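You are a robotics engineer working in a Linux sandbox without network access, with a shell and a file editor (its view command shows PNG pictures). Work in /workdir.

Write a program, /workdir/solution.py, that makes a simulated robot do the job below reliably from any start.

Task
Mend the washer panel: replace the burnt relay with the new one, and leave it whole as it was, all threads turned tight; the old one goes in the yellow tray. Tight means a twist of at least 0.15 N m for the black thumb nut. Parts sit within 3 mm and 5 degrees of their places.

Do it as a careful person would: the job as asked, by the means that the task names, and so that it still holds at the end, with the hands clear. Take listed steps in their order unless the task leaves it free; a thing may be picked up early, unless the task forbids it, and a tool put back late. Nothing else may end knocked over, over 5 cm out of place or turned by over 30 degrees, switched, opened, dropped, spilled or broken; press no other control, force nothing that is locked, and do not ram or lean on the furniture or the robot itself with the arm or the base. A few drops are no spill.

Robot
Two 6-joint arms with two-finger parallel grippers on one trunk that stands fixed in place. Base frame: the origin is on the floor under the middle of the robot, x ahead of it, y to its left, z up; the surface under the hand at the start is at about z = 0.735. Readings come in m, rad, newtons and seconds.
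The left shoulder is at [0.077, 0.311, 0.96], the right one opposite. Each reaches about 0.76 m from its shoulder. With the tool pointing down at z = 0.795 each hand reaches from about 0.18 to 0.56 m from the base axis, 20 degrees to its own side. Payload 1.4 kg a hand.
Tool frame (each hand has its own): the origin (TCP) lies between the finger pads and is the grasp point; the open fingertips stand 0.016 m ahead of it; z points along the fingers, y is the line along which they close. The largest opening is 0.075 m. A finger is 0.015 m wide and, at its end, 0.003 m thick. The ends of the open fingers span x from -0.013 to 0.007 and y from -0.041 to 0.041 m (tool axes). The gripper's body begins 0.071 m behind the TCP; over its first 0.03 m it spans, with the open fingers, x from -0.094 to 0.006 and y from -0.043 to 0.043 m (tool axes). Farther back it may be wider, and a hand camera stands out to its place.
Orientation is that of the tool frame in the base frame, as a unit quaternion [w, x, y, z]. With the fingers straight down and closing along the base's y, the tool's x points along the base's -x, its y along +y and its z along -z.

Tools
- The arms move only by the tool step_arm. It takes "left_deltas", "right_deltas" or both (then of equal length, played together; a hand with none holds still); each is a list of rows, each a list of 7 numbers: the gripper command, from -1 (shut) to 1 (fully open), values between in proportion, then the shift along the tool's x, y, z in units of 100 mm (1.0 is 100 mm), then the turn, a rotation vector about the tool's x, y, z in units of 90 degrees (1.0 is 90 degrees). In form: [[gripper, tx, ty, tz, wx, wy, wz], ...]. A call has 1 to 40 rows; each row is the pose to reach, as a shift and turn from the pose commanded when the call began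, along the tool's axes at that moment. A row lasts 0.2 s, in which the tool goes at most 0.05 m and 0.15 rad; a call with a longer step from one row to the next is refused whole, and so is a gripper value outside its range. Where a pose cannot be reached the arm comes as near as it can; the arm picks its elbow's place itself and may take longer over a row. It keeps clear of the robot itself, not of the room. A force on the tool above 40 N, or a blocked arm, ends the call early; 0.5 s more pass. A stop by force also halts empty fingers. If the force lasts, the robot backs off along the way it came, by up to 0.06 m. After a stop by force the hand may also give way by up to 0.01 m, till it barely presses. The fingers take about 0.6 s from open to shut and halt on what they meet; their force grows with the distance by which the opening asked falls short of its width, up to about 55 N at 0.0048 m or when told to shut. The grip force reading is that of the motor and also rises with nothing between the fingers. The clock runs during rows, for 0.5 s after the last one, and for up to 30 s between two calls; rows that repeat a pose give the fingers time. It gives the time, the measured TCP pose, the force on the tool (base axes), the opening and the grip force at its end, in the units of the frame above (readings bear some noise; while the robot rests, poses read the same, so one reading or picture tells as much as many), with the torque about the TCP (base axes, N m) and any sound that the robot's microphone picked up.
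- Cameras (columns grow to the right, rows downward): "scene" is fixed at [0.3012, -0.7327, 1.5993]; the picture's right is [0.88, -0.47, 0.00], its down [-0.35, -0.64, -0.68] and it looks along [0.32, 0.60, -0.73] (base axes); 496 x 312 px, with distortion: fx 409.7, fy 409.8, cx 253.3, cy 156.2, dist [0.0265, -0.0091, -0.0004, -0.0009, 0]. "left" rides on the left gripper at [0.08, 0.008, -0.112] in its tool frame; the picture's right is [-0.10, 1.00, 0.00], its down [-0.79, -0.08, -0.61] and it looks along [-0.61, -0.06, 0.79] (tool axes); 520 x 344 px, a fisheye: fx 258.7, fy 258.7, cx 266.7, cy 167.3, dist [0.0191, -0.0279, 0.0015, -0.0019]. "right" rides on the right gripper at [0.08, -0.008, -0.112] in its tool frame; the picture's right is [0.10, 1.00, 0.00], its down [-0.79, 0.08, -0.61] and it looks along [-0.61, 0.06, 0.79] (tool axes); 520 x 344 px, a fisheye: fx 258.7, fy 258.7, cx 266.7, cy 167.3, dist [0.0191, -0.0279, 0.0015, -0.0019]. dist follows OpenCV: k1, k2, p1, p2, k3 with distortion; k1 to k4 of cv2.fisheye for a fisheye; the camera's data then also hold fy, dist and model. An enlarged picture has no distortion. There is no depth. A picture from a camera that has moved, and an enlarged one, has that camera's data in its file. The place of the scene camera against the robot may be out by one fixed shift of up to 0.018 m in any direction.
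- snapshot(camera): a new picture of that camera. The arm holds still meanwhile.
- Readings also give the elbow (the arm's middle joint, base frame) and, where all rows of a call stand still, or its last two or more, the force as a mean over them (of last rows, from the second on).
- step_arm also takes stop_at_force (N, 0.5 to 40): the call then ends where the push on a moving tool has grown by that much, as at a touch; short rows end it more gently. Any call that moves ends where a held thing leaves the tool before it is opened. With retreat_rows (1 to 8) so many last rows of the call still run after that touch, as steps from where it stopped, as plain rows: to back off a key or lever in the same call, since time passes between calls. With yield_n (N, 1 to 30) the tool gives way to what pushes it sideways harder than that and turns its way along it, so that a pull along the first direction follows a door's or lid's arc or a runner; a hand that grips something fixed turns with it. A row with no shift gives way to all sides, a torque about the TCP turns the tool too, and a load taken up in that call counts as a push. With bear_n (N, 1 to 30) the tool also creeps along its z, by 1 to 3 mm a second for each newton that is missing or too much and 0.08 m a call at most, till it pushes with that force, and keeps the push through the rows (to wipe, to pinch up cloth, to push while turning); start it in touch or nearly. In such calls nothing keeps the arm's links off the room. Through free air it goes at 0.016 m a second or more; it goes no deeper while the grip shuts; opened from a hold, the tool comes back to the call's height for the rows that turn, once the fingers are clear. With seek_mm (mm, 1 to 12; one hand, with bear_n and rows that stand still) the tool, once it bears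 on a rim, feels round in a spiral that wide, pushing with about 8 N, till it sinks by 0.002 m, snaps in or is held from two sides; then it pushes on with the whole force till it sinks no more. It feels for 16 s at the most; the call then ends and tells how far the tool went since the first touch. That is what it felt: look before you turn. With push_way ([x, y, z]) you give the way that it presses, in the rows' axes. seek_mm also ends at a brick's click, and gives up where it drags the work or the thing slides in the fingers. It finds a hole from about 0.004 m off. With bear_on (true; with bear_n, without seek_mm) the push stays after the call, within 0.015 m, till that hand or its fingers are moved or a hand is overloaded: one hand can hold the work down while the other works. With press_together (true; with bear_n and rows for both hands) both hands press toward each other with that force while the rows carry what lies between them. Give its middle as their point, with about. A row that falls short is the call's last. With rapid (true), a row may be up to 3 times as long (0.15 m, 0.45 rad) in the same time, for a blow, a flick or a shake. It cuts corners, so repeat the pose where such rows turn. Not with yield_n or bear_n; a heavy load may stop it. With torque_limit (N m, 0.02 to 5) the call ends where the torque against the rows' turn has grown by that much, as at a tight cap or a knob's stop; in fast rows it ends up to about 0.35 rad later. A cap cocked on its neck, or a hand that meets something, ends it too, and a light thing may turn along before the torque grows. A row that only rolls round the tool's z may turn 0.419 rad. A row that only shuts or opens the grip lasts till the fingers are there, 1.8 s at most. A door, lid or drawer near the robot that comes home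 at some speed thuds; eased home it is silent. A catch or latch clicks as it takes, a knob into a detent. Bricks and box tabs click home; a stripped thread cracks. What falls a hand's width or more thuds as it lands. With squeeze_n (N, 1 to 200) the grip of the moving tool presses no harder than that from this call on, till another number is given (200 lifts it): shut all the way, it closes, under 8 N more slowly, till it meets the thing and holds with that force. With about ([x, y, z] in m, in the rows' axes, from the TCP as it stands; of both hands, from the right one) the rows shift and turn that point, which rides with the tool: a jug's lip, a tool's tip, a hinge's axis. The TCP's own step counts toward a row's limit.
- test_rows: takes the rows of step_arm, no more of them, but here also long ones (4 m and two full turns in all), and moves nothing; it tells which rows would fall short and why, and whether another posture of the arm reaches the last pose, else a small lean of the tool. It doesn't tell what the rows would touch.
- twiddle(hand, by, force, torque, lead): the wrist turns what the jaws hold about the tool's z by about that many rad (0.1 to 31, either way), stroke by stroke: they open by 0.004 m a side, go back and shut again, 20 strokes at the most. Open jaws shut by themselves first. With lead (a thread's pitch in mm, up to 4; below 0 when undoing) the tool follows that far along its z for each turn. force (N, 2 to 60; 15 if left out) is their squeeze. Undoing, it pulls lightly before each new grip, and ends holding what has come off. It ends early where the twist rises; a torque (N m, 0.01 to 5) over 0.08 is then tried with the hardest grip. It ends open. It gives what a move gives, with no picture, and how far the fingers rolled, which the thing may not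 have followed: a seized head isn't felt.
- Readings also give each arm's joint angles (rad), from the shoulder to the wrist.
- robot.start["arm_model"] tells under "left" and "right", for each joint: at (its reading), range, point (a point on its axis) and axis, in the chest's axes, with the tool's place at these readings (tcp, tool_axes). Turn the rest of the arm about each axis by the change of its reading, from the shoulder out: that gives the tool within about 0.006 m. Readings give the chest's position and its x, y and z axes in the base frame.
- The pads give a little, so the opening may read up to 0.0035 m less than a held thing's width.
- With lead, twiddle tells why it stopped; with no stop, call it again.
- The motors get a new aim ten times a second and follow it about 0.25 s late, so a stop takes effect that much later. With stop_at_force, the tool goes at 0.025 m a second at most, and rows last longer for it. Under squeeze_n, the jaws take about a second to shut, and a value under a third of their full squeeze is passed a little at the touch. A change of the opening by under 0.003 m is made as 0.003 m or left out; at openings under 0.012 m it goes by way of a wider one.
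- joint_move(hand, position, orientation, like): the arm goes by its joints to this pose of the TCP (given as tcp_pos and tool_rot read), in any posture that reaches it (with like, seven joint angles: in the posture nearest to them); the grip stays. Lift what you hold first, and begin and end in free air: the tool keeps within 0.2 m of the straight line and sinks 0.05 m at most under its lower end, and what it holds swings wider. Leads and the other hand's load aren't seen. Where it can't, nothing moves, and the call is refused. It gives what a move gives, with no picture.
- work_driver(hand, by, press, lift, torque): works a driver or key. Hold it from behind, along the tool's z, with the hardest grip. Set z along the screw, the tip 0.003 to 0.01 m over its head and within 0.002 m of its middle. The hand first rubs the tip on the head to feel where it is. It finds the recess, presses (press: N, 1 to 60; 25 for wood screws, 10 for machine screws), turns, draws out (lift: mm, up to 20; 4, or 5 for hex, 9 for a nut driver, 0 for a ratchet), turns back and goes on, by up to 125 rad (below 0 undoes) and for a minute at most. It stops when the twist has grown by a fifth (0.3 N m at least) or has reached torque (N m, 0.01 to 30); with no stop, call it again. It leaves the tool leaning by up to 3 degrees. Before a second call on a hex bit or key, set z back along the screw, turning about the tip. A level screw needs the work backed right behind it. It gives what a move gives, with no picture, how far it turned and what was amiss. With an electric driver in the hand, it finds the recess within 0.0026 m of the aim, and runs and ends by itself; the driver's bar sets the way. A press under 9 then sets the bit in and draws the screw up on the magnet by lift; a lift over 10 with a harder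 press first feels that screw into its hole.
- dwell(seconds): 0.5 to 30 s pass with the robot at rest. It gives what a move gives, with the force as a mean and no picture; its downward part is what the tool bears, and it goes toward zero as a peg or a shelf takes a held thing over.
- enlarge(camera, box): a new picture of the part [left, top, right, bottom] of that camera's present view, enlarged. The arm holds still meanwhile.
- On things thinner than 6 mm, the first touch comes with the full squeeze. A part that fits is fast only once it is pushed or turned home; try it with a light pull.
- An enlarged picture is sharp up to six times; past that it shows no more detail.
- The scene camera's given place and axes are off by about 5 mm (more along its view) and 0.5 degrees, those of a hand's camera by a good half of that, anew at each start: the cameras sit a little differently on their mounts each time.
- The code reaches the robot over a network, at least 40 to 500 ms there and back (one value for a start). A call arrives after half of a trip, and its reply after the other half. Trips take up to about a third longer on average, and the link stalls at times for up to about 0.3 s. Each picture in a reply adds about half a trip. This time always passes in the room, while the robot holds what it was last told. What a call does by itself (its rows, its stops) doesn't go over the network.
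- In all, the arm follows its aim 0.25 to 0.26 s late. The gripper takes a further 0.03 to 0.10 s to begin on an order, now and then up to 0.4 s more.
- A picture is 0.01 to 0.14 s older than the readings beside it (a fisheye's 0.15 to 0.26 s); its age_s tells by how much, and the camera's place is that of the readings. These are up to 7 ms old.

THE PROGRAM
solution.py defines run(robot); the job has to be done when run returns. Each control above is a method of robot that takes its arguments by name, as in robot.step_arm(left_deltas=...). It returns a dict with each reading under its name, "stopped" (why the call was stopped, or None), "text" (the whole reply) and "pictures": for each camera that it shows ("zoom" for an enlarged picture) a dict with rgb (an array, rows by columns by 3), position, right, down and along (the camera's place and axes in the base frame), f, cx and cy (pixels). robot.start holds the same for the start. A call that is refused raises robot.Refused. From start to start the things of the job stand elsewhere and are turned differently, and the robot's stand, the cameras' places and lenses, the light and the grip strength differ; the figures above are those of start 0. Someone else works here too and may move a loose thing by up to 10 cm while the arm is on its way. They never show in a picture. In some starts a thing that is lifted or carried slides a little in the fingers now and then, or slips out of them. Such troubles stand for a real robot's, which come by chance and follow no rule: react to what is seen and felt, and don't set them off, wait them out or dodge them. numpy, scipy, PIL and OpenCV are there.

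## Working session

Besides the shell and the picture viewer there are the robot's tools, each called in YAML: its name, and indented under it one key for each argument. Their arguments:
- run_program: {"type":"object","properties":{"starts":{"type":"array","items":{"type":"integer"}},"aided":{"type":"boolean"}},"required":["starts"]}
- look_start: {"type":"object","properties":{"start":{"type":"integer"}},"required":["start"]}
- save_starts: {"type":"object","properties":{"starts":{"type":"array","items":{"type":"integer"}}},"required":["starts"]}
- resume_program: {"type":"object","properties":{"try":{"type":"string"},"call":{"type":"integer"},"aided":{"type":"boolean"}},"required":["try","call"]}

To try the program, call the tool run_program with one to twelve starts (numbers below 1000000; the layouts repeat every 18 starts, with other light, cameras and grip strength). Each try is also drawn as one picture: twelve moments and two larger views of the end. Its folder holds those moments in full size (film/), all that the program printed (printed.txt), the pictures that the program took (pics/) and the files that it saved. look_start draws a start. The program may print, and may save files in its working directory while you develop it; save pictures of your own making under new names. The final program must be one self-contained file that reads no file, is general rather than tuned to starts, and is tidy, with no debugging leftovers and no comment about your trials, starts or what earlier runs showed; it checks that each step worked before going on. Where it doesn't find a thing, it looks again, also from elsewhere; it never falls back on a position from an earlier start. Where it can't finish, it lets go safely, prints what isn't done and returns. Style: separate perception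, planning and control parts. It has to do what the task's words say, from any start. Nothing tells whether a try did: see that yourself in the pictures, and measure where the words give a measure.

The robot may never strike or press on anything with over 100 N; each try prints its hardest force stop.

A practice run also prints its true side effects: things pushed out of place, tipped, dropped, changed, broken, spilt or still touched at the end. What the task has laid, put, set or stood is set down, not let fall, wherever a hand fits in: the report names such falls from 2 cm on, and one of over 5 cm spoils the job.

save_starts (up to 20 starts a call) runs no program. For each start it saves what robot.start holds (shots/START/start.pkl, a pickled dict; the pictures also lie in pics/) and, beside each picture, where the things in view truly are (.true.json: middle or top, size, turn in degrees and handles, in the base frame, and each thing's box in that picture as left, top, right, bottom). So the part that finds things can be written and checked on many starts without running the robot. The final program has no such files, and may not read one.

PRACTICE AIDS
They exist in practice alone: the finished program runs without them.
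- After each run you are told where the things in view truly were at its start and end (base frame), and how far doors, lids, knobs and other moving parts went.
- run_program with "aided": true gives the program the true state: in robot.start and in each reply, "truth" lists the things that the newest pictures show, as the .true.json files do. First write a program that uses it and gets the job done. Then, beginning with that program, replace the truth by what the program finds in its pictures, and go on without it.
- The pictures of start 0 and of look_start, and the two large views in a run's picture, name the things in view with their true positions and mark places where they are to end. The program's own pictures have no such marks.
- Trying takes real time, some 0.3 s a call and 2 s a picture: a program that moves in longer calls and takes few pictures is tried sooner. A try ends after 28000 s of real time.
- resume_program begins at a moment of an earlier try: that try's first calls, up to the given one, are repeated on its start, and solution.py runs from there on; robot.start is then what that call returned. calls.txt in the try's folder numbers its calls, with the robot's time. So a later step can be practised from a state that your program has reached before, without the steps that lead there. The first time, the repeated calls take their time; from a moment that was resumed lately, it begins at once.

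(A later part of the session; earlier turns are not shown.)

```bash
cd /workdir; cat src/c_edges.py
```

```text
# ======================================================================================
# Perception: matching shapes to pictures (all in the camera's frame)
# ======================================================================================

HUE_FIRST = (np.eye(3) - 0.6 / 3).astype(np.float32)      # plays brightness down, and shadows with it
SHADOW = 0.45                                             # share of the light left in a shadow
BLOOM = 0.3                                               # px by which light spreads into dark


class Picture:
    """An enlarged, hence undistorted, picture."""

    def __init__(self, data):
        self.rgb = data['rgb'].astype(np.float32)
        self.f = data['f']
        self.centre = np.array([data['cx'], data['cy']])
        self.size = np.array(self.rgb.shape[1::-1])

    def pixels(self, points):
        return points[..., :2] / points[..., 2:] * self.f + self.centre

    def rays(self, pixels):
        return np.c_[(pixels - self.centre) / self.f, np.ones(len(pixels))]

    def colours(self, pixels):
        pixels = pixels.astype(np.float32)
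        return cv2.remap(self.rgb, pixels[..., 0], pixels[..., 1], cv2.INTER_LINEAR,
                         borderMode=cv2.BORDER_REPLICATE)


def camera_pose(data):
    return pose(squared(np.array([data['right'], data['down'], data['along']]).T), data['position'])


def cast(solids, rays):
    """Depth, index of the solid (-1 for none) and face normal that each ray meets."""
    depth, which, normal = np.full(len(rays), np.inf), np.full(len(rays), -1), np.zeros((len(rays), 3))
    for i, solid in enumerate(solids):
        z = solid.points[:, 2:]
        if z.max() < 0.01:
            continue
        near = np.arange(len(rays))
        if z.min() > 0.01:
            seen = solid.points[:, :2] / z
            near = near[((rays[:, :2] >= seen.min(0)) & (rays[:, :2] <= seen.max(0))).all(1)]
        if not len(near):
            continue
        slope = rays[near] @ solid.normals.T
        t = -solid.offsets / np.where(np.abs(slope) < 1e-12, 1e-12, slope)
        entries = np.where(slope < 0, t, -np.inf)
        face, entry = entries.argmax(1), entries.max(1)
        hit = (entry <= np.where(slope < 0, np.inf, t).min(1)) & (entry > 0) & (entry < depth[near])
        near = near[hit]
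        depth[near], which[near], normal[near] = entry[hit], i, solid.normals[face[hit]]
    return depth, which, normal


def shade(solids, which, normal, up):
    colours = np.array([solid.colour for solid in solids] + [MAT])
    return colours[which] * np.where(which < 0, 1, 0.68 + 0.32 * (normal @ up))[:, None]


def outline(picture, solids, others, up, step=7.0):
    """Points on the solids' visible edges, their normals in the picture and the colour steps there.

    Each has two steps: with what lies behind the edge lit, and in shadow.
    """
    points, ways, owner = [np.zeros((0, 3))], [np.zeros((0, 3))], [np.zeros(0, int)]
    for i, solid in enumerate(solids):
        if solid.dull:
            continue
        front = solid.offsets[solid.edges[:, 2:]] > 0
        shown = (front[:, 0] != front[:, 1]) | (front[:, 0] & solid.crease)
        a, b = solid.points[solid.edges[shown, 0]], solid.points[solid.edges[shown, 1]]
        if not len(a):
            continue
        length = np.linalg.norm(b - a, axis=1) * picture.f / np.maximum((a[:, 2] + b[:, 2]) / 2, 0.12)
        ends = np.cumsum(length)
        marks = np.arange(step / 2, ends[-1], step)
        k = np.searchsorted(ends, marks)
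        points.append(b[k] + (a - b)[k] * ((ends[k] - marks) / length[k])[:, None])
        ways.append((b - a)[k])
        owner.append(np.full(len(k), i))
    points, ways, owner = np.vstack(points), np.vstack(ways), np.concatenate(owner)
    pixels = picture.pixels(points)
    keep = (points[:, 2] > 0.04) & ((pixels > 4) & (pixels < picture.size - 5)).all(1)
    points, ways, owner, pixels = points[keep], ways[keep], owner[keep], pixels[keep]
    along = ways[:, :2] - points[:, :2] / points[:, 2:] * ways[:, 2:]
    normals = along[:, ::-1] * [-1, 1] / (np.linalg.norm(along, axis=1)[:, None] + 1e-12)
    probes = pixels + np.array([-2.5, -0.15, 0.15, 2.5])[:, None, None] * normals
    everything = solids + others
    depth, which, faces = cast(everything, picture.rays(probes.reshape(-1, 2)))
    colour = shade(everything, which, faces, up).reshape(4, -1, 3)
    behind = depth.reshape(4, -1)[1:3] - points[:, 2]
    own = (which.reshape(4, -1)[1:3] == owner) & (behind < MM)
    steps = np.linalg.norm(np.diff(colour, axis=0), axis=2)
    keep = own.any(0) & (behind.min(0) > -MM) & (steps[0] < 25) & (steps[1] > 40) & (steps[2] < 25)
    dimmed = colour[1:3] * np.where(own, 1, SHADOW)[..., None]
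    return points[keep], normals[keep], np.stack([colour[2] - colour[1], dimmed[1] - dimmed[0]], 1)[keep]


def find_edges(picture, pixels, normals, jumps, reach):
    """How far along each normal the expected colour step lies, and how well it shows (0 to 1)."""
    offsets = np.arange(-reach - 4, reach + 4.1)
    line = pixels[:, None] + offsets[None, :, None] * normals[:, None]
    aside = (normals[:, ::-1] * [1, -1])[:, None]
    profile = sum(picture.colours(line + k * aside) for k in range(-2, 3)) / 5
    slope = gaussian_filter1d(profile @ HUE_FIRST, 1.1, axis=1, order=1)[:, 3:-3]
    jumps = jumps @ HUE_FIRST
    offsets = offsets[4:-4]
    size = np.linalg.norm(jumps, axis=2, keepdims=True) + 1e-6
    rise = np.einsum('nrc,nkc->nkr', slope, jumps / size)
    before, here, after = rise[..., :-2], rise[..., 1:-1], rise[..., 2:]
    likeness = here / (np.linalg.norm(slope[:, None, 1:-1], axis=3) + 1e-6)
    strength = np.clip(here / (0.12 * np.maximum(size, [[0], [40]])), 0, 1)
    peak = (here >= before) & (here > after) & (likeness > [[0.55], [0.7]]) & (here > 1.2) & (strength > 0.25)
    strength *= [[1], [0.7]]
    score = peak * strength * likeness * np.exp(-0.5 * (offsets / reach) ** 2)
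    best = np.arange(len(pixels)), *np.unravel_index(score.reshape(len(pixels), -1).argmax(1), score.shape[1:])
    a, b, c = before[best], here[best], after[best]
    found = score[best] > 0
    distance = offsets[best[2]] + 0.5 * (a - c) / np.minimum(a - 2 * b + c, -1e-6) + BLOOM * np.sign(jumps[:, 0].sum(1))
    return distance * found, strength[best] * found


class Match:
    """A fitted pose; count edge points, a share of all that should show, agree with it."""

    def __init__(self, T, count=0, share=0.0, spread=None):
        self.pose, self.count, self.share, self.spread = T, count, share, spread


def fit_shape(pictures, solids, T, others, up, freedom, reaches=(10, 6, 3, 3), pivot=None, step=7.0):
    """Refine the pose T of a shape. Freedom is how far it may stray along and about the pivot's axes."""
    pivot = np.eye(4) if pivot is None else pivot
    prior, moved = np.diag(1 / np.array(freedom, float) ** 2), np.zeros(6)
    for reach in reaches:
        shape, frame, rows = placed(solids, T), T @ pivot, []
        for picture in pictures:
            points, normals, jumps = outline(picture, shape, others, up, step)
            if not len(points):
                continue
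            span = max(3, round(reach * (picture.f / pictures[0].f) ** 0.7))
            distance, weight = find_edges(picture, picture.pixels(points), normals, jumps, span)
            pull = np.c_[normals, -(normals * points[:, :2]).sum(1) / points[:, 2]] * (picture.f / points[:, 2:])
            rows.append(np.c_[pull @ frame[:3, :3], np.cross(points - frame[:3, 3], pull) @ frame[:3, :3],
                              distance, weight, np.full(len(points), span),
                              np.maximum(1.3, 0.35 * MM * picture.f / points[:, 2])])
        if not rows:
            return Match(T)
        rows = np.vstack(rows)
        J, (distance, weight, span, tolerance) = rows[:, :6], rows[:, 6:].T
        change = np.zeros(6)
        for width in np.geomspace(0.6, 0.15, 8):
            trust = 0.4 * weight / (1 + ((distance - J @ change) / np.maximum(width * span, 0.7)) ** 2) ** 2
            information = J.T @ (J * trust[:, None]) + prior
            change = np.linalg.solve(information, J.T @ (trust * distance) - prior @ moved)
        moved += change
        T = frame @ twist(change) @ inverse(pivot)
    good = (weight > 0) & (np.abs(distance - J @ change) < tolerance)
    return Match(T, int(good.sum()), float(good.mean()), np.linalg.inv(information))


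def sweep(picture, solids, starts, others, up, frame, ranges, keep=1, step=12.0, blur=2.5):
    """Try a grid of shifts and turns in the given frame from some poses; those whose edges match best."""
    soft = cv2.GaussianBlur(picture.rgb @ HUE_FIRST, (0, 0), blur)
    slopes = np.concatenate([cv2.Sobel(soft, -1, 1, 0), cv2.Sobel(soft, -1, 0, 1)], 2) / 8
    slopes /= np.linalg.norm(slopes, axis=2, keepdims=True) + 4 / blur
    cells = np.stack(np.meshgrid(*[np.arange(np.size(r)) for r in ranges], indexing='ij'), -1).reshape(-1, 6)
    grid = np.stack([np.atleast_1d(r)[c] for r, c in zip(ranges, cells.T)], 1).astype(float)
    found = []
    for T in starts:
        points, normals, jumps = outline(picture, placed(solids, T), others, up, step)
        jumps = jumps @ HUE_FIRST
        jumps *= [[1], [0.85]] / (np.linalg.norm(jumps, axis=2, keepdims=True) + 1e-6)
        wanted = np.concatenate([normals[:, None, :1] * jumps, normals[:, None, 1:] * jumps], 2).astype(np.float32)
        local, scores = carry(inverse(frame), points), []
        for part in np.array_split(grid, len(grid) // 500 + 1):
            tried = carry(frame, local @ rotation(part[:, 3:]).transpose(0, 2, 1) + part[:, None, :3])
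            pixels = np.rint(picture.pixels(tried)).astype(int)
            inside = ((pixels >= 0) & (pixels < picture.size)).all(2)
            pixels = np.clip(pixels, 0, picture.size - 1)
            there = slopes[pixels[..., 1], pixels[..., 0]]
            agreement = np.maximum(*[np.einsum('knc,nc->kn', there, wanted[:, k]) for k in range(2)])
            scores.append((np.maximum(agreement, 0) ** 2 * inside).sum(1) / (len(points) + 3))
        scores = np.concatenate(scores)
        for _ in range(keep):
            best = scores.argmax()
            found.append((scores[best], frame @ twist(grid[best]) @ inverse(frame) @ T))
            scores[np.abs(cells - cells[best]).max(1) <= 2] = -1
    return [T for _, T in sorted(found, key=lambda entry: -entry[0])[:keep]]


def likeness(rgb, colour):
    """How well colours agree, from 0 to 1. Brightness counts for little, as glare and shade change it."""
    difference = rgb - colour
    bright = difference.mean(-1)
    strength = np.linalg.norm(colour - colour.mean(-1, keepdims=True), axis=-1)
    hue = np.linalg.norm(difference - bright[..., None], axis=-1) / (10 + 0.3 * strength)
    return np.exp(-0.5 * (hue ** 2 + (bright / 55) ** 2))


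def white_balance(picture, solids, up):
    """The gains that turn the picture's colours into the model's, judged on the board and the mat."""
    pixels = np.array(list(itertools.product(*[np.linspace(5, size - 6, 36) for size in picture.size])))
    _, which, normal = cast(solids, picture.rays(pixels))
    model, seen = shade(solids, which, normal, up), picture.colours(pixels[None])[0]
    usable = (model.min(1) > 100) & (seen.max(1) < 250) & (seen[:, 2] > 0.95 * seen[:, 0]) & (seen.min(1) > 40)
    return np.median(model[usable] / seen[usable], axis=0) if usable.sum() > 30 else np.ones(3)


def blobs(score, footprint, yaws, keep):
    """Cells and yaws at which a footprint (corners, in cells) covers a high score and is ringed by a low one."""
    radius = int(np.linalg.norm(footprint, axis=1).max()) + 6
    best, turn = np.full(score.shape, -1.0, np.float32), np.zeros(score.shape)
    for yaw in yaws:
        inner = np.zeros((2 * radius + 1,) * 2, np.uint8)
        corners = (footprint @ rotation(UP * yaw)[:2, :2].T)[:, ::-1] + radius
        cv2.fillConvexPoly(inner, cv2.convexHull(np.rint(corners * 16).astype(np.int32)), 1, shift=4)
        ring = cv2.dilate(inner, np.ones((11, 11), np.uint8)) - cv2.dilate(inner, np.ones((3, 3), np.uint8))
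        here = cv2.filter2D(score, -1, (inner / inner.sum() - ring / ring.sum()).astype(np.float32),
                            borderType=cv2.BORDER_CONSTANT)
        turn[here > best] = yaw
        best = np.maximum(best, here)
    peaks = np.argwhere((best == maximum_filter(best, 11)) & (best > 0.06))
    return [(cell, turn[tuple(cell)]) for cell in sorted(peaks, key=lambda cell: -best[tuple(cell)])[:keep]]


def lettering_upright(picture, T, height):
    """Whether the relay's bold line of print lies toward its own x."""
    x, y = np.meshgrid(np.arange(-7, 7.1, 0.2) * MM, np.arange(-9, 9.1, 0.2) * MM, indexing='ij')
    green = picture.colours(picture.pixels(carry(T, np.stack([x, y, np.full_like(x, height)], -1))))[..., 1] ** 2
    ink = np.maximum(green - 1.3 * cv2.morphologyEx(green, cv2.MORPH_OPEN, np.ones((15, 15))), 0)
    return (ink * np.sign(x)).sum() > 0
```

```bash
cd /workdir; cat src/d_scene.py
```

```text
# ======================================================================================
# Perception: what is where
# ======================================================================================

class Part:
    """A loose thing. Its pose is in the board's frame, or in the tool's while a hand holds it.

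    It looks the same after a turn by period, and the fingertips take it at the height hold.
    Home is its seat in the housing. Let down there, it first meets the seat at the height
    mouth, and it has gone in once it is lower than depth. Lengths are given in mm.
    """

    def __init__(self, name, solids, period, hold=0, squeeze=0, home=None, mouth=0, depth=0):
        self.name, self.solids, self.period, self.squeeze = name, solids, period, squeeze
        self.hold, self.mouth, self.depth = hold * MM, mouth * MM, depth * MM
        self.pose = self.home = None if home is None else upright(np.array(home) * MM)
        self.fitted = home is not None
        self.hand = None
        self.size = np.ptp(np.vstack([solid.points for solid in solids]), axis=0)

    def where(self):
        return self.hand.tool @ self.pose if self.hand else self.pose

    def put(self, T):
        self.pose = inverse(self.hand.tool) @ T if self.hand else T


class View:
    """Pictures from one pose of a hand camera."""

    def __init__(self, arm, pictures):
        self.arm, self.pictures = arm, pictures

    @property
    def board(self):
        """The board's frame in the camera's."""
        return self.arm.mount @ inverse(self.arm.tool)

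    @property
    def up(self):
        return self.board[:3, 2]


class Scene:
    def __init__(self, arms):
        self.arms = arms
        self.housing = Part('housing', HOUSING, 2 * np.pi, home=(0, 0, 0))
        self.fascia = Part('fascia', FASCIA, 2 * np.pi, 8, 35, (0, 0, 21), 36, 22.5)
        self.knob = Part('knob', KNOB, 0, 7, 50, (0, SHAFT_Y, 45), 57, 48.5)
        self.left_nut = Part('left nut', NUT, 0, 7, 30, (0, STUD_Y, 45), 57, 54)
        self.right_nut = Part('right nut', NUT, 0, 7, 30, (0, -STUD_Y, 45), 57, 54)
        self.hood = Part('hood', HOOD, np.pi, 11, 18, (0, SOCKET_Y, 17), 24.5, 18.5)
        self.old_relay = Part('burnt relay', OLD_RELAY, np.pi, 10, 50, (0, SOCKET_Y, 19), 24)
        self.new_relay = Part('new relay', NEW_RELAY, np.pi, 10, 50, (0, SOCKET_Y, 19), 24, 21.3)
        self.new_relay.pose, self.new_relay.fitted = None, False
        self.tray = Part('tray', TRAY, np.pi)
        self.parts = [self.housing, self.fascia, self.knob, self.left_nut, self.right_nut, self.hood,
                      self.old_relay, self.new_relay, self.tray]

    def seat(self, part):
        return self.housing.pose @ part.home

    def solids(self, without=()):
        """The solids of the parts whose poses are known."""
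        return [solid for part in self.parts if part not in without and part.pose is not None
                for solid in placed(part.solids, part.where())]

    def backdrop(self, view, without=(), board=BOARD):
        """The hands, the board and all parts but some, in the camera's frame."""
        hands = [solid for arm in self.arms for solid in placed(gripper(arm.opening), arm.tool)]
        return placed(hands + board + self.solids(without), view.board)

    def floor(self, place, part):
        """The height of what a loose part would stand on at a place."""
        bases = [self.fascia] * self.fascia.fitted + [self.tray] * (self.tray.pose is not None and part is not self.tray)
        solids = BOARD + [base.solids[0].moved(base.pose) for base in bases]
        tops = [solid.points[:, 2].max() for solid in solids]
        return max([0.0] + [top for solid, top in zip(solids, tops) if solid.distance(np.r_[place[:2], top]) < 1e-6])

    # ---- where the hand is

    def look(self, arm, aim, halves):
        """Take pictures about a place and learn from them where the hand is."""
        aim = carry(arm.mount @ inverse(arm.tool), aim)
        view = View(arm, [arm.picture(aim, half) for half in halves])
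        view.placed = self.place_hand(view)
        return view

    def landmarks(self, view):
        steady = [self.housing] + [self.fascia] * self.fascia.fitted
        return (BOARD + [solid for part in steady for solid in placed(part.solids, part.pose)],
                self.backdrop(view, steady, []))

    def place_hand(self, view):
        marks, others = self.landmarks(view)
        board, tool, pictures = view.board, view.arm.tool, view.pictures
        place, turn = view.arm.calibration.doubt()
        best = fit_shape(pictures, marks, board, others, view.up, [3 * place] * 3 + [3 * turn] * 3, (10, 6, 4, 3), tool)
        if best.share < 0.7:
            tilt, roll = np.arange(-9, 9.1, 0.75) * DEG, np.arange(-8, 8.1, 2) * DEG
            guesses = sweep(pictures[0], marks, [board], others, view.up, pose(None, [0, 0.03, -0.06]),
                            [0, 0, 0, tilt, tilt, roll], keep=4)
            other = self.best_of(view, guesses, marks, others)
            if other.share > max(0.6, best.share + 0.1) and other.count > 150:
                best = other
                view.arm.calibration.loosen()
        return self.adopt(view, best)

    @staticmethod
    def best_of(view, guesses, marks, others):
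        """The best match of the landmarks from rough guesses."""
        tool, matches = view.arm.tool, []
        for guess in guesses:
            rough = fit_shape(view.pictures[:1], marks, guess, others, view.up, [0.02] * 3 + [0.1] * 3,
                              (16, 12, 8, 6), tool, 10)
            matches.append(fit_shape(view.pictures, marks, rough.pose, others, view.up, [0.01] * 3 + [0.05] * 3,
                                     (7, 4, 3), tool))
        return max(matches, key=lambda match: match.share * np.sqrt(match.count))

    @staticmethod
    def adopt(view, match):
        if match.share < 0.55 or match.count < 100:
            return False
        seen = inverse(match.pose) @ view.arm.mount
        axes = np.kron(np.eye(2), seen[:3, :3])
        view.arm.calibration.learn(seen, axes @ match.spread @ axes.T)
        return True

    def find_board(self, arm, aim):
        """Find the panel with nothing but a rough idea of where the board lies."""
        view = View(arm, [arm.picture(carry(arm.mount @ inverse(arm.tool), aim), 165)])
        spots = self.candidates(self.fascia, view, np.zeros(3), 0.3, np.arange(-12, 12.1, 3) * DEG, 3, 0.021, self.parts)
        for spot in spots:
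            trial, before = spot @ inverse(self.fascia.pose), arm.calibration.base
            arm.calibration.base = inverse(trial) @ before
            marks, others = self.landmarks(view)
            guesses = [view.board @ pose(None, [0, y * MM, 0]) for y in (0, -10, 10, -20, 20, -35, 35)]
            match = self.best_of(view, guesses, marks, others)
            if match.share > 0.65 and match.count > 200:
                return self.adopt(view, match)
            arm.calibration.base = before
        return False

    @staticmethod
    def mount_camera(arm):
        """Find the fingers in the picture, to know just where the camera sits on the hand."""
        picture = arm.picture(arm.mount[:3, 3], 85)
        solids, shifts = gripper(arm.opening), np.arange(-9, 9.1, 1) * MM
        guess = sweep(picture, solids, [arm.mount], [], UP, pose(), [shifts, shifts, shifts[::2], 0, 0, 0], step=5)[0]
        match = fit_shape([picture], solids, guess, [], UP, [0.005] * 3 + [0.002, 0.0005, 0.004], step=3)
        if match.share > 0.6:
            arm.mount = match.pose
        return match.share > 0.6

    # ---- where a part is

    def measure(self, part, view, T, freedom, reaches=(10, 6, 4, 3)):
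        """Match a part near the pose T; the result is in the board's frame."""
        board = view.board
        match = fit_shape(view.pictures[::-1], part.solids, board @ T, self.backdrop(view, [part]), view.up,
                          freedom, reaches, step=4.0)
        match.pose = inverse(board) @ match.pose
        return match

    def refit(self, part, view, freedom):
        """Correct the pose of a part that is about where it was."""
        match = self.measure(part, view, part.where(), freedom)
        if match.share > 0.5 and match.count > 15:
            part.put(match.pose)
            return True
        return False

    def refit_panel(self, view):
        """The housing has some play in its nest, and the fascia on its pins."""
        before = self.housing.pose
        for part in [self.housing] + [self.fascia] * self.fascia.fitted:
            self.refit(part, view, [0.5 * MM, 0.5 * MM, 1e-5, 1e-5, 1e-5, 0.004])
        for part in self.parts:
            if part.fitted and part not in (self.housing, self.fascia):
                part.pose = self.housing.pose @ inverse(before) @ part.pose

    def offset(self, part, view):
        """How far a part on the panel is from its seat, as a nudge; None if it is not seen there."""
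        seat, matches = self.seat(part), []
        for rise in (0, 3 * MM, 6 * MM):
            matches.append(self.measure(part, view, shifted(seat, UP * rise),
                                        [0.6 * MM, 0.6 * MM, 3 * MM, 0.03, 0.03, 0.02 if part.period else 1e-5]))
        best = max(matches, key=lambda match: match.share)
        return gap(best.pose, seat) if best.share > 0.5 and best.count > 15 else None

    def candidates(self, part, view, centre, radius, yaws, keep, floor, without):
        """Poses at which a patch of the part's colour and outline shows that nothing else accounts for."""
        picture, others = view.pictures[0], self.backdrop(view, without)
        cell = max(1.2 * MM, part.size[1] / 100)
        marks = np.arange(-radius, radius, cell)
        grid = np.stack(np.meshgrid(centre[0] + marks, centre[1] + marks, [floor + part.size[2]], indexing='ij'), -1)[:, :, 0]
        points = carry(view.board, grid)
        pixels = picture.pixels(points)
        shown = ((pixels > 0) & (pixels < picture.size - 1)).all(2) & (points[..., 2] > 0.03)
        _, which, normal = cast(others, picture.rays(pixels.reshape(-1, 2)))
        seen = cv2.blur(picture.colours(pixels), (2, 2)) * white_balance(picture, others, view.up)
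        usual = likeness(seen, shade(others, which, normal, view.up).reshape(seen.shape))
        alike = likeness(seen, part.solids[0].colour)
        score = (shown * alike / (alike + cv2.dilate(usual, np.ones((3, 3))) + 0.2)).astype(np.float32)
        return [upright(grid[tuple(at)] - UP * part.size[2], yaw)
                for at, yaw in blobs(score, part.solids[0].points[:, :2] / cell, yaws, keep)]

    def spot(self, part, view, centre, radius):
        """Find a loose part that stands within a radius of a place."""
        floor, gains = self.floor(centre, part), white_balance(view.pictures[0], self.backdrop(view), view.up)
        yaws = (0 if part.pose is None else yaw_of(part.pose)) + np.arange(-90, 90, 5) * DEG * (part.period > 0)
        for T in self.candidates(part, view, centre, radius + part.size[1], np.unique(yaws), 3, floor, [part]):
            aim = carry(view.board @ T, UP * part.size[2] / 2)
            half = int(view.arm.camera_data['f'] * (part.size[1] * 0.7 + 0.012) / np.linalg.norm(aim))
            close = View(view.arm, [view.arm.picture(aim, max(half, 35))] if half < 130 else view.pictures[:1])
            match = self.stand(part, close, T)
            if match.count > 25 and match.share > 0.5 and self.colour_fits(part, close, match.pose, gains):
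                part.pose = self.same_way_round(part, close, match.pose)
                return True
        return False

    def stand(self, part, view, T):
        """The best match of a part that shows about where it would at T, on whatever lies there."""
        picture, board, others = view.pictures[0], view.board, self.backdrop(view, [part])
        sight = T[:3, 3] + UP * part.size[2] - inverse(board)[:3, 3]
        blur, shifts = max(2.5, MM * picture.f / np.linalg.norm(sight)), np.arange(-10.5, 11, 1.5) * MM
        turns = np.arange(-90, 90, 15) * DEG if part.period and part.size[1] < FULL_OPENING else [0]
        matches = []
        for height in {self.floor(T[:3, 3] + 0.01 * level(k * np.pi / 2), part) for k in range(4)}:
            guess = board @ shifted(T, sight * (height - T[2, 3]) / sight[2])
            guess = sweep(picture, part.solids, [guess @ upright([0, 0, 0], turn) for turn in turns], others, view.up,
                          guess, [shifts, shifts, 0, 0, 0, np.array([0, -5, 5]) * DEG if part.period else 0], step=2 * blur, blur=blur)[0]
            matches.append(self.measure(part, view, inverse(board) @ guess,
                                        [0.004, 0.004, 0.0005, 0.002, 0.002, 0.1 if part.period else 1e-5], (14, 9, 6, 5)))
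        grounded = [abs(match.pose[2, 3] - self.floor(match.pose[:3, 3], part)) < 3 * MM for match in matches]
        return matches[np.argmax([match.share for match in matches] + 0.15 * np.array(grounded))]

    @staticmethod
    def colour_fits(part, view, T, gains):
        picture, top = view.pictures[0], part.solids[0].points * [0.85, 0.85, 0] + UP * part.size[2]
        pixels = picture.pixels(carry(view.board @ T, np.vstack([top, top * [0.85, 0.85, 1]])))
        return np.median(likeness(picture.colours(pixels[None])[0] * gains, part.solids[0].colour)) > 0.1

    def same_way_round(self, part, view, T):
        """Of a part's two look-alike poses, the one that its print or its last pose tells."""
        if part is self.new_relay:
            flip = not lettering_upright(view.pictures[-1], view.board @ T, part.size[2])
        else:
            flip = part.period == np.pi and part.pose is not None and abs(yaw_of(inverse(part.pose) @ T)) > np.pi / 2
        return upright(T[:3, 3], yaw_of(T) + np.pi * flip)
```

```bash
cd /workdir; cat src/e_model.py src/f_plan.py src/g_arm.py
```

```text
# ======================================================================================
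# Planning: arm kinematics and their calibration
# ======================================================================================

JOINTS = [0, 1, 3, 4, 5, 6]          # the six that move, among the seven read


class Chain:
    """The arm as its motors read it, in the robot's base frame."""

    def __init__(self, start, side):
        model, chest = start['arm_model'][side], np.array(start['chest position'])
        self.rest = np.array(model['at'])[JOINTS]
        self.limits = np.array(model['range'])[JOINTS]
        self.points = np.array(model['point'])[JOINTS] + chest
        axes = np.array(model['axis'])[JOINTS]
        self.axes = axes / np.linalg.norm(axes, axis=1)[:, None]
        self.skews = [skew(axis) for axis in self.axes]
        self.tool = pose(squared(np.array(model['tool_axes']).T), np.array(model['tcp']) + chest)

    def links(self, q):
        """The tool's pose, a point on each joint's axis, and the axes."""
        R, t, points, axes = np.eye(3), np.zeros(3), [], []
        for point, axis, K, angle in zip(self.points, self.axes, self.skews, q - self.rest):
            points.append(R @ point + t)
            axes.append(R @ axis)
            turn = np.eye(3) + np.sin(angle) * K + (1 - np.cos(angle)) * K @ K
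            t = t + R @ (point - turn @ point)
            R = R @ turn
        return pose(R, t) @ self.tool, np.array(points), np.array(axes)

    def forward(self, q):
        """The tool's pose and the Jacobian."""
        T, points, axes = self.links(q)
        return T, np.vstack([np.cross(axes, T[:3, 3] - points).T, axes.T])


def solve_joints(forward, target, q):
    """Joint angles near q that give the target pose, or None."""
    q = np.array(q, float)
    for _ in range(25):
        T, J = forward(q)
        error = gap(target, T)
        if np.abs(error).max() < 1e-5:
            return q
        change = np.linalg.solve(J.T @ J + 1e-6 * np.eye(6), J.T @ error)
        q += change * min(1, 0.4 / np.abs(change).max())
    return None


class Calibration:
    """Kalman filter for where the tool truly is in the board's frame.

    The state holds the joints' offsets, the shift and turn of the arm's foot, the play of
    each joint, and a local remainder that is forgotten as the arm moves on.
    """
    OFFSET, FOOT, PLAY, LOCAL = (slice(6 * k, 6 * k + 6) for k in range(4))
    LOCAL_SPREAD = np.array([0.8 * MM] * 3 + [0.004] * 3)
    PLAY_WIDTH = np.array([0.004, 0.002, 0.002, 0.002, 0.002, 0.002])

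    def __init__(self, chain, base, q):
        self.chain, self.base, self.q = chain, base, q
        self.slack = np.zeros(6)
        self.state = np.zeros(24)
        self.state[self.PLAY] = [-0.003, 0, 0, 0, -0.001, -0.001]
        self.spread = np.diag(np.r_[[0.02, 0.02, 0.02, 0.05, 0.05, 0.06], [0.03, 0.03, 0.015], [0.01, 0.01, 0.05],
                                    [0.002] * 6, self.LOCAL_SPREAD] ** 2)

    def follow(self, q):
        """Take note that the motors have gone to q."""
        self.slack = np.clip(self.slack + (q - self.q) / self.PLAY_WIDTH, -1, 1)
        kept = np.ones(24)
        kept[self.LOCAL] = np.exp(-np.linalg.norm((q - self.q) * [3, 3, 3, 2, 2, 1]))
        self.state *= kept
        self.spread *= np.outer(kept, kept)
        self.spread[self.LOCAL, self.LOCAL] += np.diag(self.LOCAL_SPREAD ** 2 * (1.02 - kept[-1] ** 2))
        self.q = q

    def loosen(self):
        """Allow that the board has been shifted."""
        self.spread[self.FOOT, self.FOOT] += np.diag([0.005, 0.005, 0, 0, 0, 0.01]) ** 2

    def forward(self, q):
        x = self.state
        T, J = self.chain.forward(q + x[self.OFFSET] + x[self.PLAY] * self.slack)
        base = self.foot()
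        return nudged(base @ T, x[self.LOCAL]), np.vstack([base[:3, :3] @ J[:3], base[:3, :3] @ J[3:]])

    def foot(self):
        """The robot's base frame in the board's."""
        return twist(self.state[self.FOOT]) @ self.base

    def balls(self, q, opening):
        """Centres and radii of balls that cover the hand and the forearm."""
        T, points, axes = self.chain.links(q + self.state[self.OFFSET])
        fingers = [(x, side * (y + opening / 2 / MM), z, r) for x, y, z, r in FINGER_BALLS for side in (-1, 1)]
        hand = np.array(fingers + BODY_BALLS) * MM
        motor = axes[4] * np.sign(axes[4] @ (points[4] - points[5]))
        arm = [points[4] - 0.02 * motor, points[4] + 0.025 * motor, points[3] - 0.02 * axes[3], points[3] + 0.02 * axes[3],
               *[points[3] + s * (points[2] - points[3]) for s in (0.2, 0.4, 0.6)]]
        centres = carry(self.foot(), np.vstack([carry(T, hand[:, :3]), arm]))
        return centres, np.r_[hand[:, 3], [0.036] * len(arm)]

    def _sensitivity(self):
        T, J = self.forward(self.q)
        foot = np.eye(6)
        foot[:3, 3:] = -skew(T[:3, 3])
        return T, np.hstack([J, foot, J * self.slack, np.eye(6)])

    def doubt(self):
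        """How far off the tool's place and its turn may be."""
        _, H = self._sensitivity()
        variance = np.diag(H @ self.spread @ H.T)
        return np.sqrt(variance[:3].max()), np.sqrt(variance[3:].max())

    def learn(self, seen, spread):
        """Take in a seen tool pose with its covariance, in the board's axes."""
        before = self.state.copy()
        for _ in range(3):
            T, H = self._sensitivity()
            gain = self.spread @ H.T @ np.linalg.inv(H @ self.spread @ H.T + spread)
            self.state = before + gain @ (gap(seen, T) + H @ (self.state - before))
        self.spread -= gain @ H @ self.spread
        self.spread = (self.spread + self.spread.T) / 2


# ======================================================================================
# Planning: poses, forces and clearance
# ======================================================================================

TIP = np.array([0.0, 0.0, 0.016])
LEANS = np.array([15, 20, 25, 30, 10, 36, 43, 50]) * DEG        # in the order of preference
HEAD_ROOM = 0.05 * UP
MOST_GIVE = 0.133                # the farthest a command may lie from the tool
MOST_FORCE = 36.5


def aimed(place, yaw, lean, toward=None, point=TIP):
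    """The tool pointing down, turned by yaw, then leant to point toward a bearing, with its point at a place."""
    toward = yaw if toward is None else toward
    R = rotation(lean * level(toward - np.pi / 2)) @ rotation(UP * yaw) @ np.diag([-1.0, 1, -1])
    return pose(R, np.array(place) - R @ point)


def apart(one, other):
    """The least distance between two sets of balls."""
    return (np.linalg.norm(one[0][:, None] - other[0], axis=2) - one[1][:, None] - other[1]).min()


def fingers_clear(T, opening, solids, margin):
    points = carry(T, np.vstack([solid.frame() for solid in gripper(opening)[2:]]))
    return all(solid.distance(points).min() > margin for solid in solids)


def safe_height(start, end, radius, solids):
    """The top of what stands near a straight way."""
    low, high = np.minimum(start, end)[:2] - radius, np.maximum(start, end)[:2] + radius
    return max([0.0] + [solid.points[:, 2].max() for solid in solids
                        if (solid.points[:, :2].max(0) > low).all() and (solid.points[:, :2].min(0) < high).all()])


def lookout(arm, place, distance=0.19):
    """A pose from which the camera has a place and its surroundings in view."""
    for nearer, lean in itertools.product((0, 0.04, 0.08, 0.14), np.array([10, 20, 30]) * DEG):
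        yaw = arm.bearing_of(place)
        T = aimed(place - nearer * level(yaw), yaw / 2, lean, point=distance * UP)
        if arm.reaches(T):
            return T
    return None


class Grip:
    """The tool's pose in a part's frame, the part's width there, and the pose to bring it to."""

    def __init__(self, tool, width, goal):
        self.tool, self.width, self.goal = tool, width, goal
        self.opening = min(FULL_OPENING, width + 0.018)


def plan_grip(arm, part, goals, yaws, obstacles):
    """The best grip that the arm can take where the part is and at one of the goals, or None.

    The hand leans only about the line along which it closes, so the part stays upright.
    """
    if yaws is None:
        turns = np.arange(4) * 90 * DEG if part.period else np.arange(-180, 180, 15) * DEG
        yaws = sorted(turns, key=lambda yaw: abs(wrap(yaw + yaw_of(part.pose) - arm.bearing_of(part.pose[:3, 3]))))
    for margin, yaw in itertools.product((2 * MM, -1.5 * MM), yaws):
        width = part.size[1] if abs(np.cos(yaw)) > 0.5 else part.size[0]
        offsets = (0, 0.015, 0.03) if part.size[1] > FULL_OPENING else (0,)
        for lean, offset in itertools.product(LEANS, offsets) if width < FULL_OPENING else ():
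            grip = Grip(aimed(part.hold * UP - offset * level(yaw), yaw, lean), width, None)
            for T in [part.pose, *goals]:
                fine = arm.reaches(T @ grip.tool) and arm.reaches(shifted(T @ grip.tool, HEAD_ROOM)) \
                    and fingers_clear(T @ grip.tool, grip.opening, obstacles, margin)
                if T is part.pose and not fine:
                    break
                if T is not part.pose and fine:
                    grip.goal = T
                    return grip
    return None


def plan_stroke(arm, centre):
    """The tool's pose in mid stroke on a nut, and how far it can swing to either side."""
    for swing, lean in itertools.product(np.array([75, 62, 50, 35]) * DEG, LEANS[:4]):
        T = aimed(centre, arm.bearing_of(centre), lean)
        if all(arm.reaches(shifted(swivelled(T, centre, angle), rise * UP))
               for angle in (-swing, 0, swing) for rise in (0, 0.03)):
            return T, swing
    raise Trouble('no way to turn the nut')


def plan_force(arm, q, point, wanted):
    """A force with up to the wanted upward part (below 0: downward) that the soft arm can exert.

    Slanting it toward the line from the shoulder takes load off the joints, so it is
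    slanted as little as will do.
    """
    T, J = arm.calibration.forward(q)
    bearing, best = arm.bearing_of(T[:3, 3]), np.zeros(3)
    for slant, share in [(0, 0), *itertools.product((0.08, 0.16, 0.24, 0.32, 0.4), (0, 0.5, 1))]:
        way = np.sign(wanted) * (UP - slant * level(share * bearing))
        give = np.linalg.norm(J[:3] @ arm.bearing(q, way, point))
        force = way * min(abs(wanted), MOST_GIVE / give, MOST_FORCE / np.linalg.norm(way))
        if abs(force[2]) > abs(best[2]) + 0.3:
            best = force
    return best


def plan_helper(helper, places, puller, q_pull, width):
    """The pose in which the helper's shut fingers hold the panel down best beside the pulling hand."""
    pull = plan_force(puller, q_pull, TIP, MOST_FORCE)
    sprung = [puller.calibration.balls(q_pull + puller.bearing(q_pull, pull * s, TIP), width) for s in (0, 0.3, 0.6, 1)]
    side, best, mark = np.sign(puller.calibration.forward(q_pull)[0][1, 3]), None, 0.0
    for place, yaw, lean, toward in itertools.product(places, (-40, -15, 15), (8, 15, 22, 29), (0, 30, 60)):
        bearing = helper.bearing_of(place)
        T = aimed(place, bearing + side * yaw * DEG, lean * DEG, bearing + side * toward * DEG)
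        q = helper.solve(T)
        if q is None or not helper.reaches(shifted(T, 0.02 * UP)):
            continue
        push = plan_force(helper, q, TIP, -MOST_FORCE)
        worth = (-push[2] - 0.3 * abs(push[1]) - 0.1 * abs(push[0])) * (0.135 + side * place[1])
        if worth > mark:
            room = min(apart(helper.calibration.balls(q, 0), balls) for balls in sprung)
            aim_room = apart(helper.calibration.balls(q + helper.bearing(q, push, TIP), 0), sprung[0])
            if min(room, aim_room) > 0.014:
                best, mark = T, worth
    if best is None:
        raise Trouble('no room for a second hand on the panel')
    return best


def free_spots(part, place, yaws, others):
    """Poses on the mat, nearest to a place first, at which a part has room for itself and the fingers."""
    spots = []
    for dx, dy in sorted(itertools.product((0, -0.04, -0.08), (0, 0.03, -0.03, 0.06, -0.06, 0.1, -0.1)),
                         key=lambda shift: np.hypot(*shift)):
        for yaw in yaws:
            T = upright(np.array([place[0] + dx, place[1] + dy, 0]), yaw)
            points = carry(T, np.vstack([solid.frame() for solid in part.solids]))
            if safe_height(points.min(0), points.max(0), 0.025, others) == 0:
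                spots.append(T)
    return spots


# ======================================================================================
# Control: one arm
# ======================================================================================

ROUGH_BOARD = np.array([0.5, 0.0, 0.735])                        # in the robot's base frame
STIFFNESS = np.array([80.0, 80.0, 80.0, 10.0, 10.0, 10.0])       # N m per rad of each joint


class Arm:
    """Moves by joint commands that make up for the joints' friction and softness."""

    def __init__(self, robot, side):
        self.robot, self.side = robot, side
        self.chain = Chain(robot.start, side)
        self.calibration = self.partner = None
        self.friction = np.array([0.006, 0.026, 0.016, 0.010, 0.011, 0.011])     # rad of command
        self.sag = np.zeros(6)
        self.width = FULL_OPENING
        self.load, self.heard = None, ''
        self.read(robot.start)
        self.command = self.q.copy()
        self.calibration = Calibration(self.chain, pose(None, -ROUGH_BOARD), self.q)
        self.camera_data = robot.start['pictures'][side]
        self.mount = inverse(camera_pose(self.camera_data)) @ self.chain.forward(self.q)[0]

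    def read(self, reply):
        q = np.array(reply[f'{self.side}_joint angles'])[JOINTS]
        T, J = self.chain.forward(q)
        miss = np.array(reply[f'{self.side}_tcp_pos']) - T[:3, 3]
        self.q = q + J[:3].T @ np.linalg.solve(J[:3] @ J[:3].T + 0.02 * np.eye(3), miss)
        self.opening = reply[f'{self.side}_opening']
        self.force = np.array(reply[f'{self.side}_ft_force'])
        self.torque = np.array(reply[f'{self.side}_torque'])
        self.heard += str(reply.get('heard', ''))
        if self.calibration:
            self.calibration.follow(self.q)

    def heard_of(self, *sounds):
        return any(sound in self.heard for sound in sounds)

    @property
    def tool(self):
        return self.calibration.forward(self.q)[0]

    @property
    def tip(self):
        return carry(self.tool, TIP)

    def bearing_of(self, place):
        """The way from the shoulder to a place."""
        way = place - carry(self.calibration.foot(), self.chain.points[0])
        return np.arctan2(way[1], way[0])

    def solve(self, target):
        """Joint angles, well within their limits, for a pose of the tool, or None."""
        bearing = self.bearing_of(target[:3, 3])
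        roll = wrap(bearing - np.arctan2(-target[0, 1], target[1, 1]))
        q = solve_joints(self.calibration.forward, target, [-bearing, 0.6, 1.3, 1.0, np.pi / 2, roll])
        return q if q is not None and self.within_limits(q, 0.15) else None

    def reaches(self, target):
        return self.solve(target) is not None

    def joints_for(self, target, near=None):
        q = solve_joints(self.calibration.forward, target, self.q if near is None else near)
        if q is None or not self.within_limits(q, 0.02):
            raise Trouble(f'the {self.side} hand cannot reach {target[:3, 3].round(3)}')
        return q

    def within_limits(self, q, margin):
        low, high = self.chain.limits.T
        return bool((q > low + margin).all() and (q < high - margin).all() and q[2] > 0.3 + margin)

    def play(self, commands, widths=None, **options):
        """Send joint commands as rows, adding rows where a step would be too long."""
        widths = [self.width] * len(commands) if widths is None else widths
        low, high = self.chain.limits.T
        low = np.maximum(low + 0.005, [-9, -9, 0.3, -9, -9, -9])
        steps, last = [], self.command
        for q, width in zip(commands, widths):
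            q = np.clip(q, low, high - 0.005)
            move = gap(self.chain.forward(q)[0], self.chain.forward(last)[0])
            count = int(max(np.linalg.norm(move[:3]) / 0.044, np.linalg.norm(move[3:]) / 0.14) / (3 if options.get('rapid') else 1)) + 1
            steps += [(last + (q - last) * (k + 1) / count, width) for k in range(count)]
            last = q
        for first in range(0, len(steps), 40):
            origin, rows = inverse(self.chain.forward(self.command)[0]), []
            for q, width in steps[first:first + 40]:
                row = origin @ self.chain.forward(q)[0]
                rows.append([float(v) for v in (np.clip(2 * width / FULL_OPENING - 1, -1, 1), *row[:3, 3] * 10,
                                                *turn_of(row[:3, :3]) / (np.pi / 2))])
            reply = self.robot.step_arm(**{f'{self.side}_deltas': rows}, **options)
            self.command, self.width = q, width
            self.read(reply)
            self.partner.read(reply)
            if reply['stopped']:
                self.command = self.q.copy()
            if self.load and self.opening < self.load - 0.007:
                raise Slipped(f'the {self.side} hand lost what it held')
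            if reply['stopped']:
                return False
        return True

    def lead(self, path, start=None):
        """Commands that run ahead of a joint path by the friction of the joints that move."""
        moves = np.diff([self.q if start is None else start, *path], axis=0)
        return np.array(path) + self.sag + self.friction * np.clip(moves / 0.0004, -1, 1)

    def follow(self, path, free=True):
        """Go along a joint path and come to rest at its end; a move in free air teaches the friction."""
        before, commands = self.q, self.lead(path)
        end, ahead = path[-1], commands[-1] - path[-1] - self.sag
        if self.play([*commands, commands[-1], commands[-1], end + self.sag + 0.3 * ahead]) and free:
            last = end - (path[-8] if len(path) >= 8 else before)
            sliding = (np.abs(ahead) > 0.99 * self.friction) & (last * np.sign(ahead) > 0.015)
            miss = sliding * np.clip(end - self.q, -0.008, 0.008)
            self.friction = np.maximum(self.friction + 0.15 * miss * np.sign(ahead), 0.002)
            self.sag += 0.15 * miss

    def line(self, target, pace=0.01, start=None):
        """The joint path of a straight move of the tool, easing in and out."""
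        path = [self.q if start is None else start]
        here = self.calibration.forward(path[0])[0]
        move = gap(target, here)
        for s in eased(int(1.5 * max(np.linalg.norm(move[:3]) / pace, np.linalg.norm(move[3:]) / (4 * pace))) + 2):
            path.append(self.joints_for(nudged(here, move * s), path[-1]))
        return path[1:]

    def arc(self, target, start, pace=0.03):
        """The path of a move that is straight in the joints."""
        end = self.solve(target)
        if end is None:
            raise Trouble(f'the {self.side} hand cannot reach {target[:3, 3].round(3)}')
        way = np.linalg.norm(target[:3, 3] - self.calibration.forward(start)[0][:3, 3])
        return [start + (end - start) * s for s in eased(int(1.5 * max(way, np.abs(end - start).max() / 3) / pace) + 2)]

    def glide(self, target, pace=0.01, free=True):
        self.follow(self.line(target, pace), free)

    def trim(self, target, point, tolerance, height=1.5 * MM, tries=6, spin=0.025):
        """Bring a point of the tool to its place in the target by short pushes on single joints."""
        goal, boost = carry(target, point), np.zeros(6)
        for _ in range(tries):
            T, J = self.calibration.forward(self.q)
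            J = np.vstack([J[:3] - skew(T[:3, :3] @ point) @ J[3:], J[3:]])
            error = np.r_[goal - carry(T, point), gap(target, T)[3:]]
            flat, turn = np.linalg.norm(error[:2]), np.linalg.norm(error[3:])
            if flat < tolerance and abs(error[2]) < height and turn < 0.025 and abs(error[5]) < spin:
                return True
            coarse = flat > 3 * MM or abs(error[2]) > height or turn > 0.025
            used = np.array([coarse] * 3 + [True] * 3)
            weight = np.array([1, 1, 0.7 * coarse, 0.05, 0.05, 0.05])
            A = J * weight[:, None] * used
            wanted = np.linalg.solve(A.T @ A + 0.02 ** 2 * np.eye(6), A.T @ (error * weight))
            way = np.sign(wanted) * (np.abs(wanted) > [0.002, 0.002, 0.003, 0.0009, 0.0012, spin / 3])
            before, push = self.q, np.abs(way) * wanted + way * (self.friction + boost)
            self.play([before + self.sag + push * s for s in (0.6, 1, 1, 1, 0.3)])
            stuck = (way != 0) & ((self.q - before) * way < 0.3 * np.abs(wanted))
            boost = np.where(stuck, boost + 0.002, 0.0)
        return False

    def swing(self, point):
        """How a point of the tool moves for each radian of the shoulder's lift."""
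        T, J = self.calibration.forward(self.q)
        return J[:3, 1] + np.cross(J[3:, 1], T[:3, :3] @ point)

    def dip(self, point, depth):
        """Lower a point of the tool by the shoulder alone, so that no other joint's friction leads it astray."""
        move = np.eye(6)[1] * depth / -self.swing(point)[2]
        commands = self.lead([self.q + move * s for s in (0.3, 0.6, 0.85, 1)])
        self.play([*commands, commands[-1]])

    def set_width(self, width, squeeze=None):
        self.load = None
        self.play([self.command], [width], **({} if squeeze is None else {'squeeze_n': squeeze}))

    def relax(self):
        """Take all push off the motors."""
        self.play([self.command + (self.q + self.sag - self.command) * s
                   for s in eased(2 + int(np.abs(self.command - self.q).max() / 0.05))])

    def bearing(self, q, force, point, torque=(0, 0, 0)):
        """How far the commands must lie beyond q for the tool to exert a force at a point of its own."""
        T, J = self.calibration.forward(q)
        return J.T @ np.r_[force, np.cross(T[:3, :3] @ point, force) + torque] / STIFFNESS

    def picture(self, aim, half):
        """An enlarged picture about a point in the camera's frame; half is its half width in px."""
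        data = self.camera_data
        off = np.hypot(aim[0], aim[1]) + 1e-9
        centre = np.array([data['cx'], data['cy']]) + data['f'] * np.arctan2(off, aim[2]) * aim[:2] / off
        centre = np.clip(centre, half, np.array(data['rgb'].shape[1::-1]) - half)
        frame = [int(v) for v in (*(centre - half), *(centre + half))]
        return Picture(self.robot.enlarge(camera=self.side, box=frame)['pictures']['zoom'])


def eased(count):
    s = np.arange(1, count + 1) / count
    return s * s * (3 - 2 * s)
```

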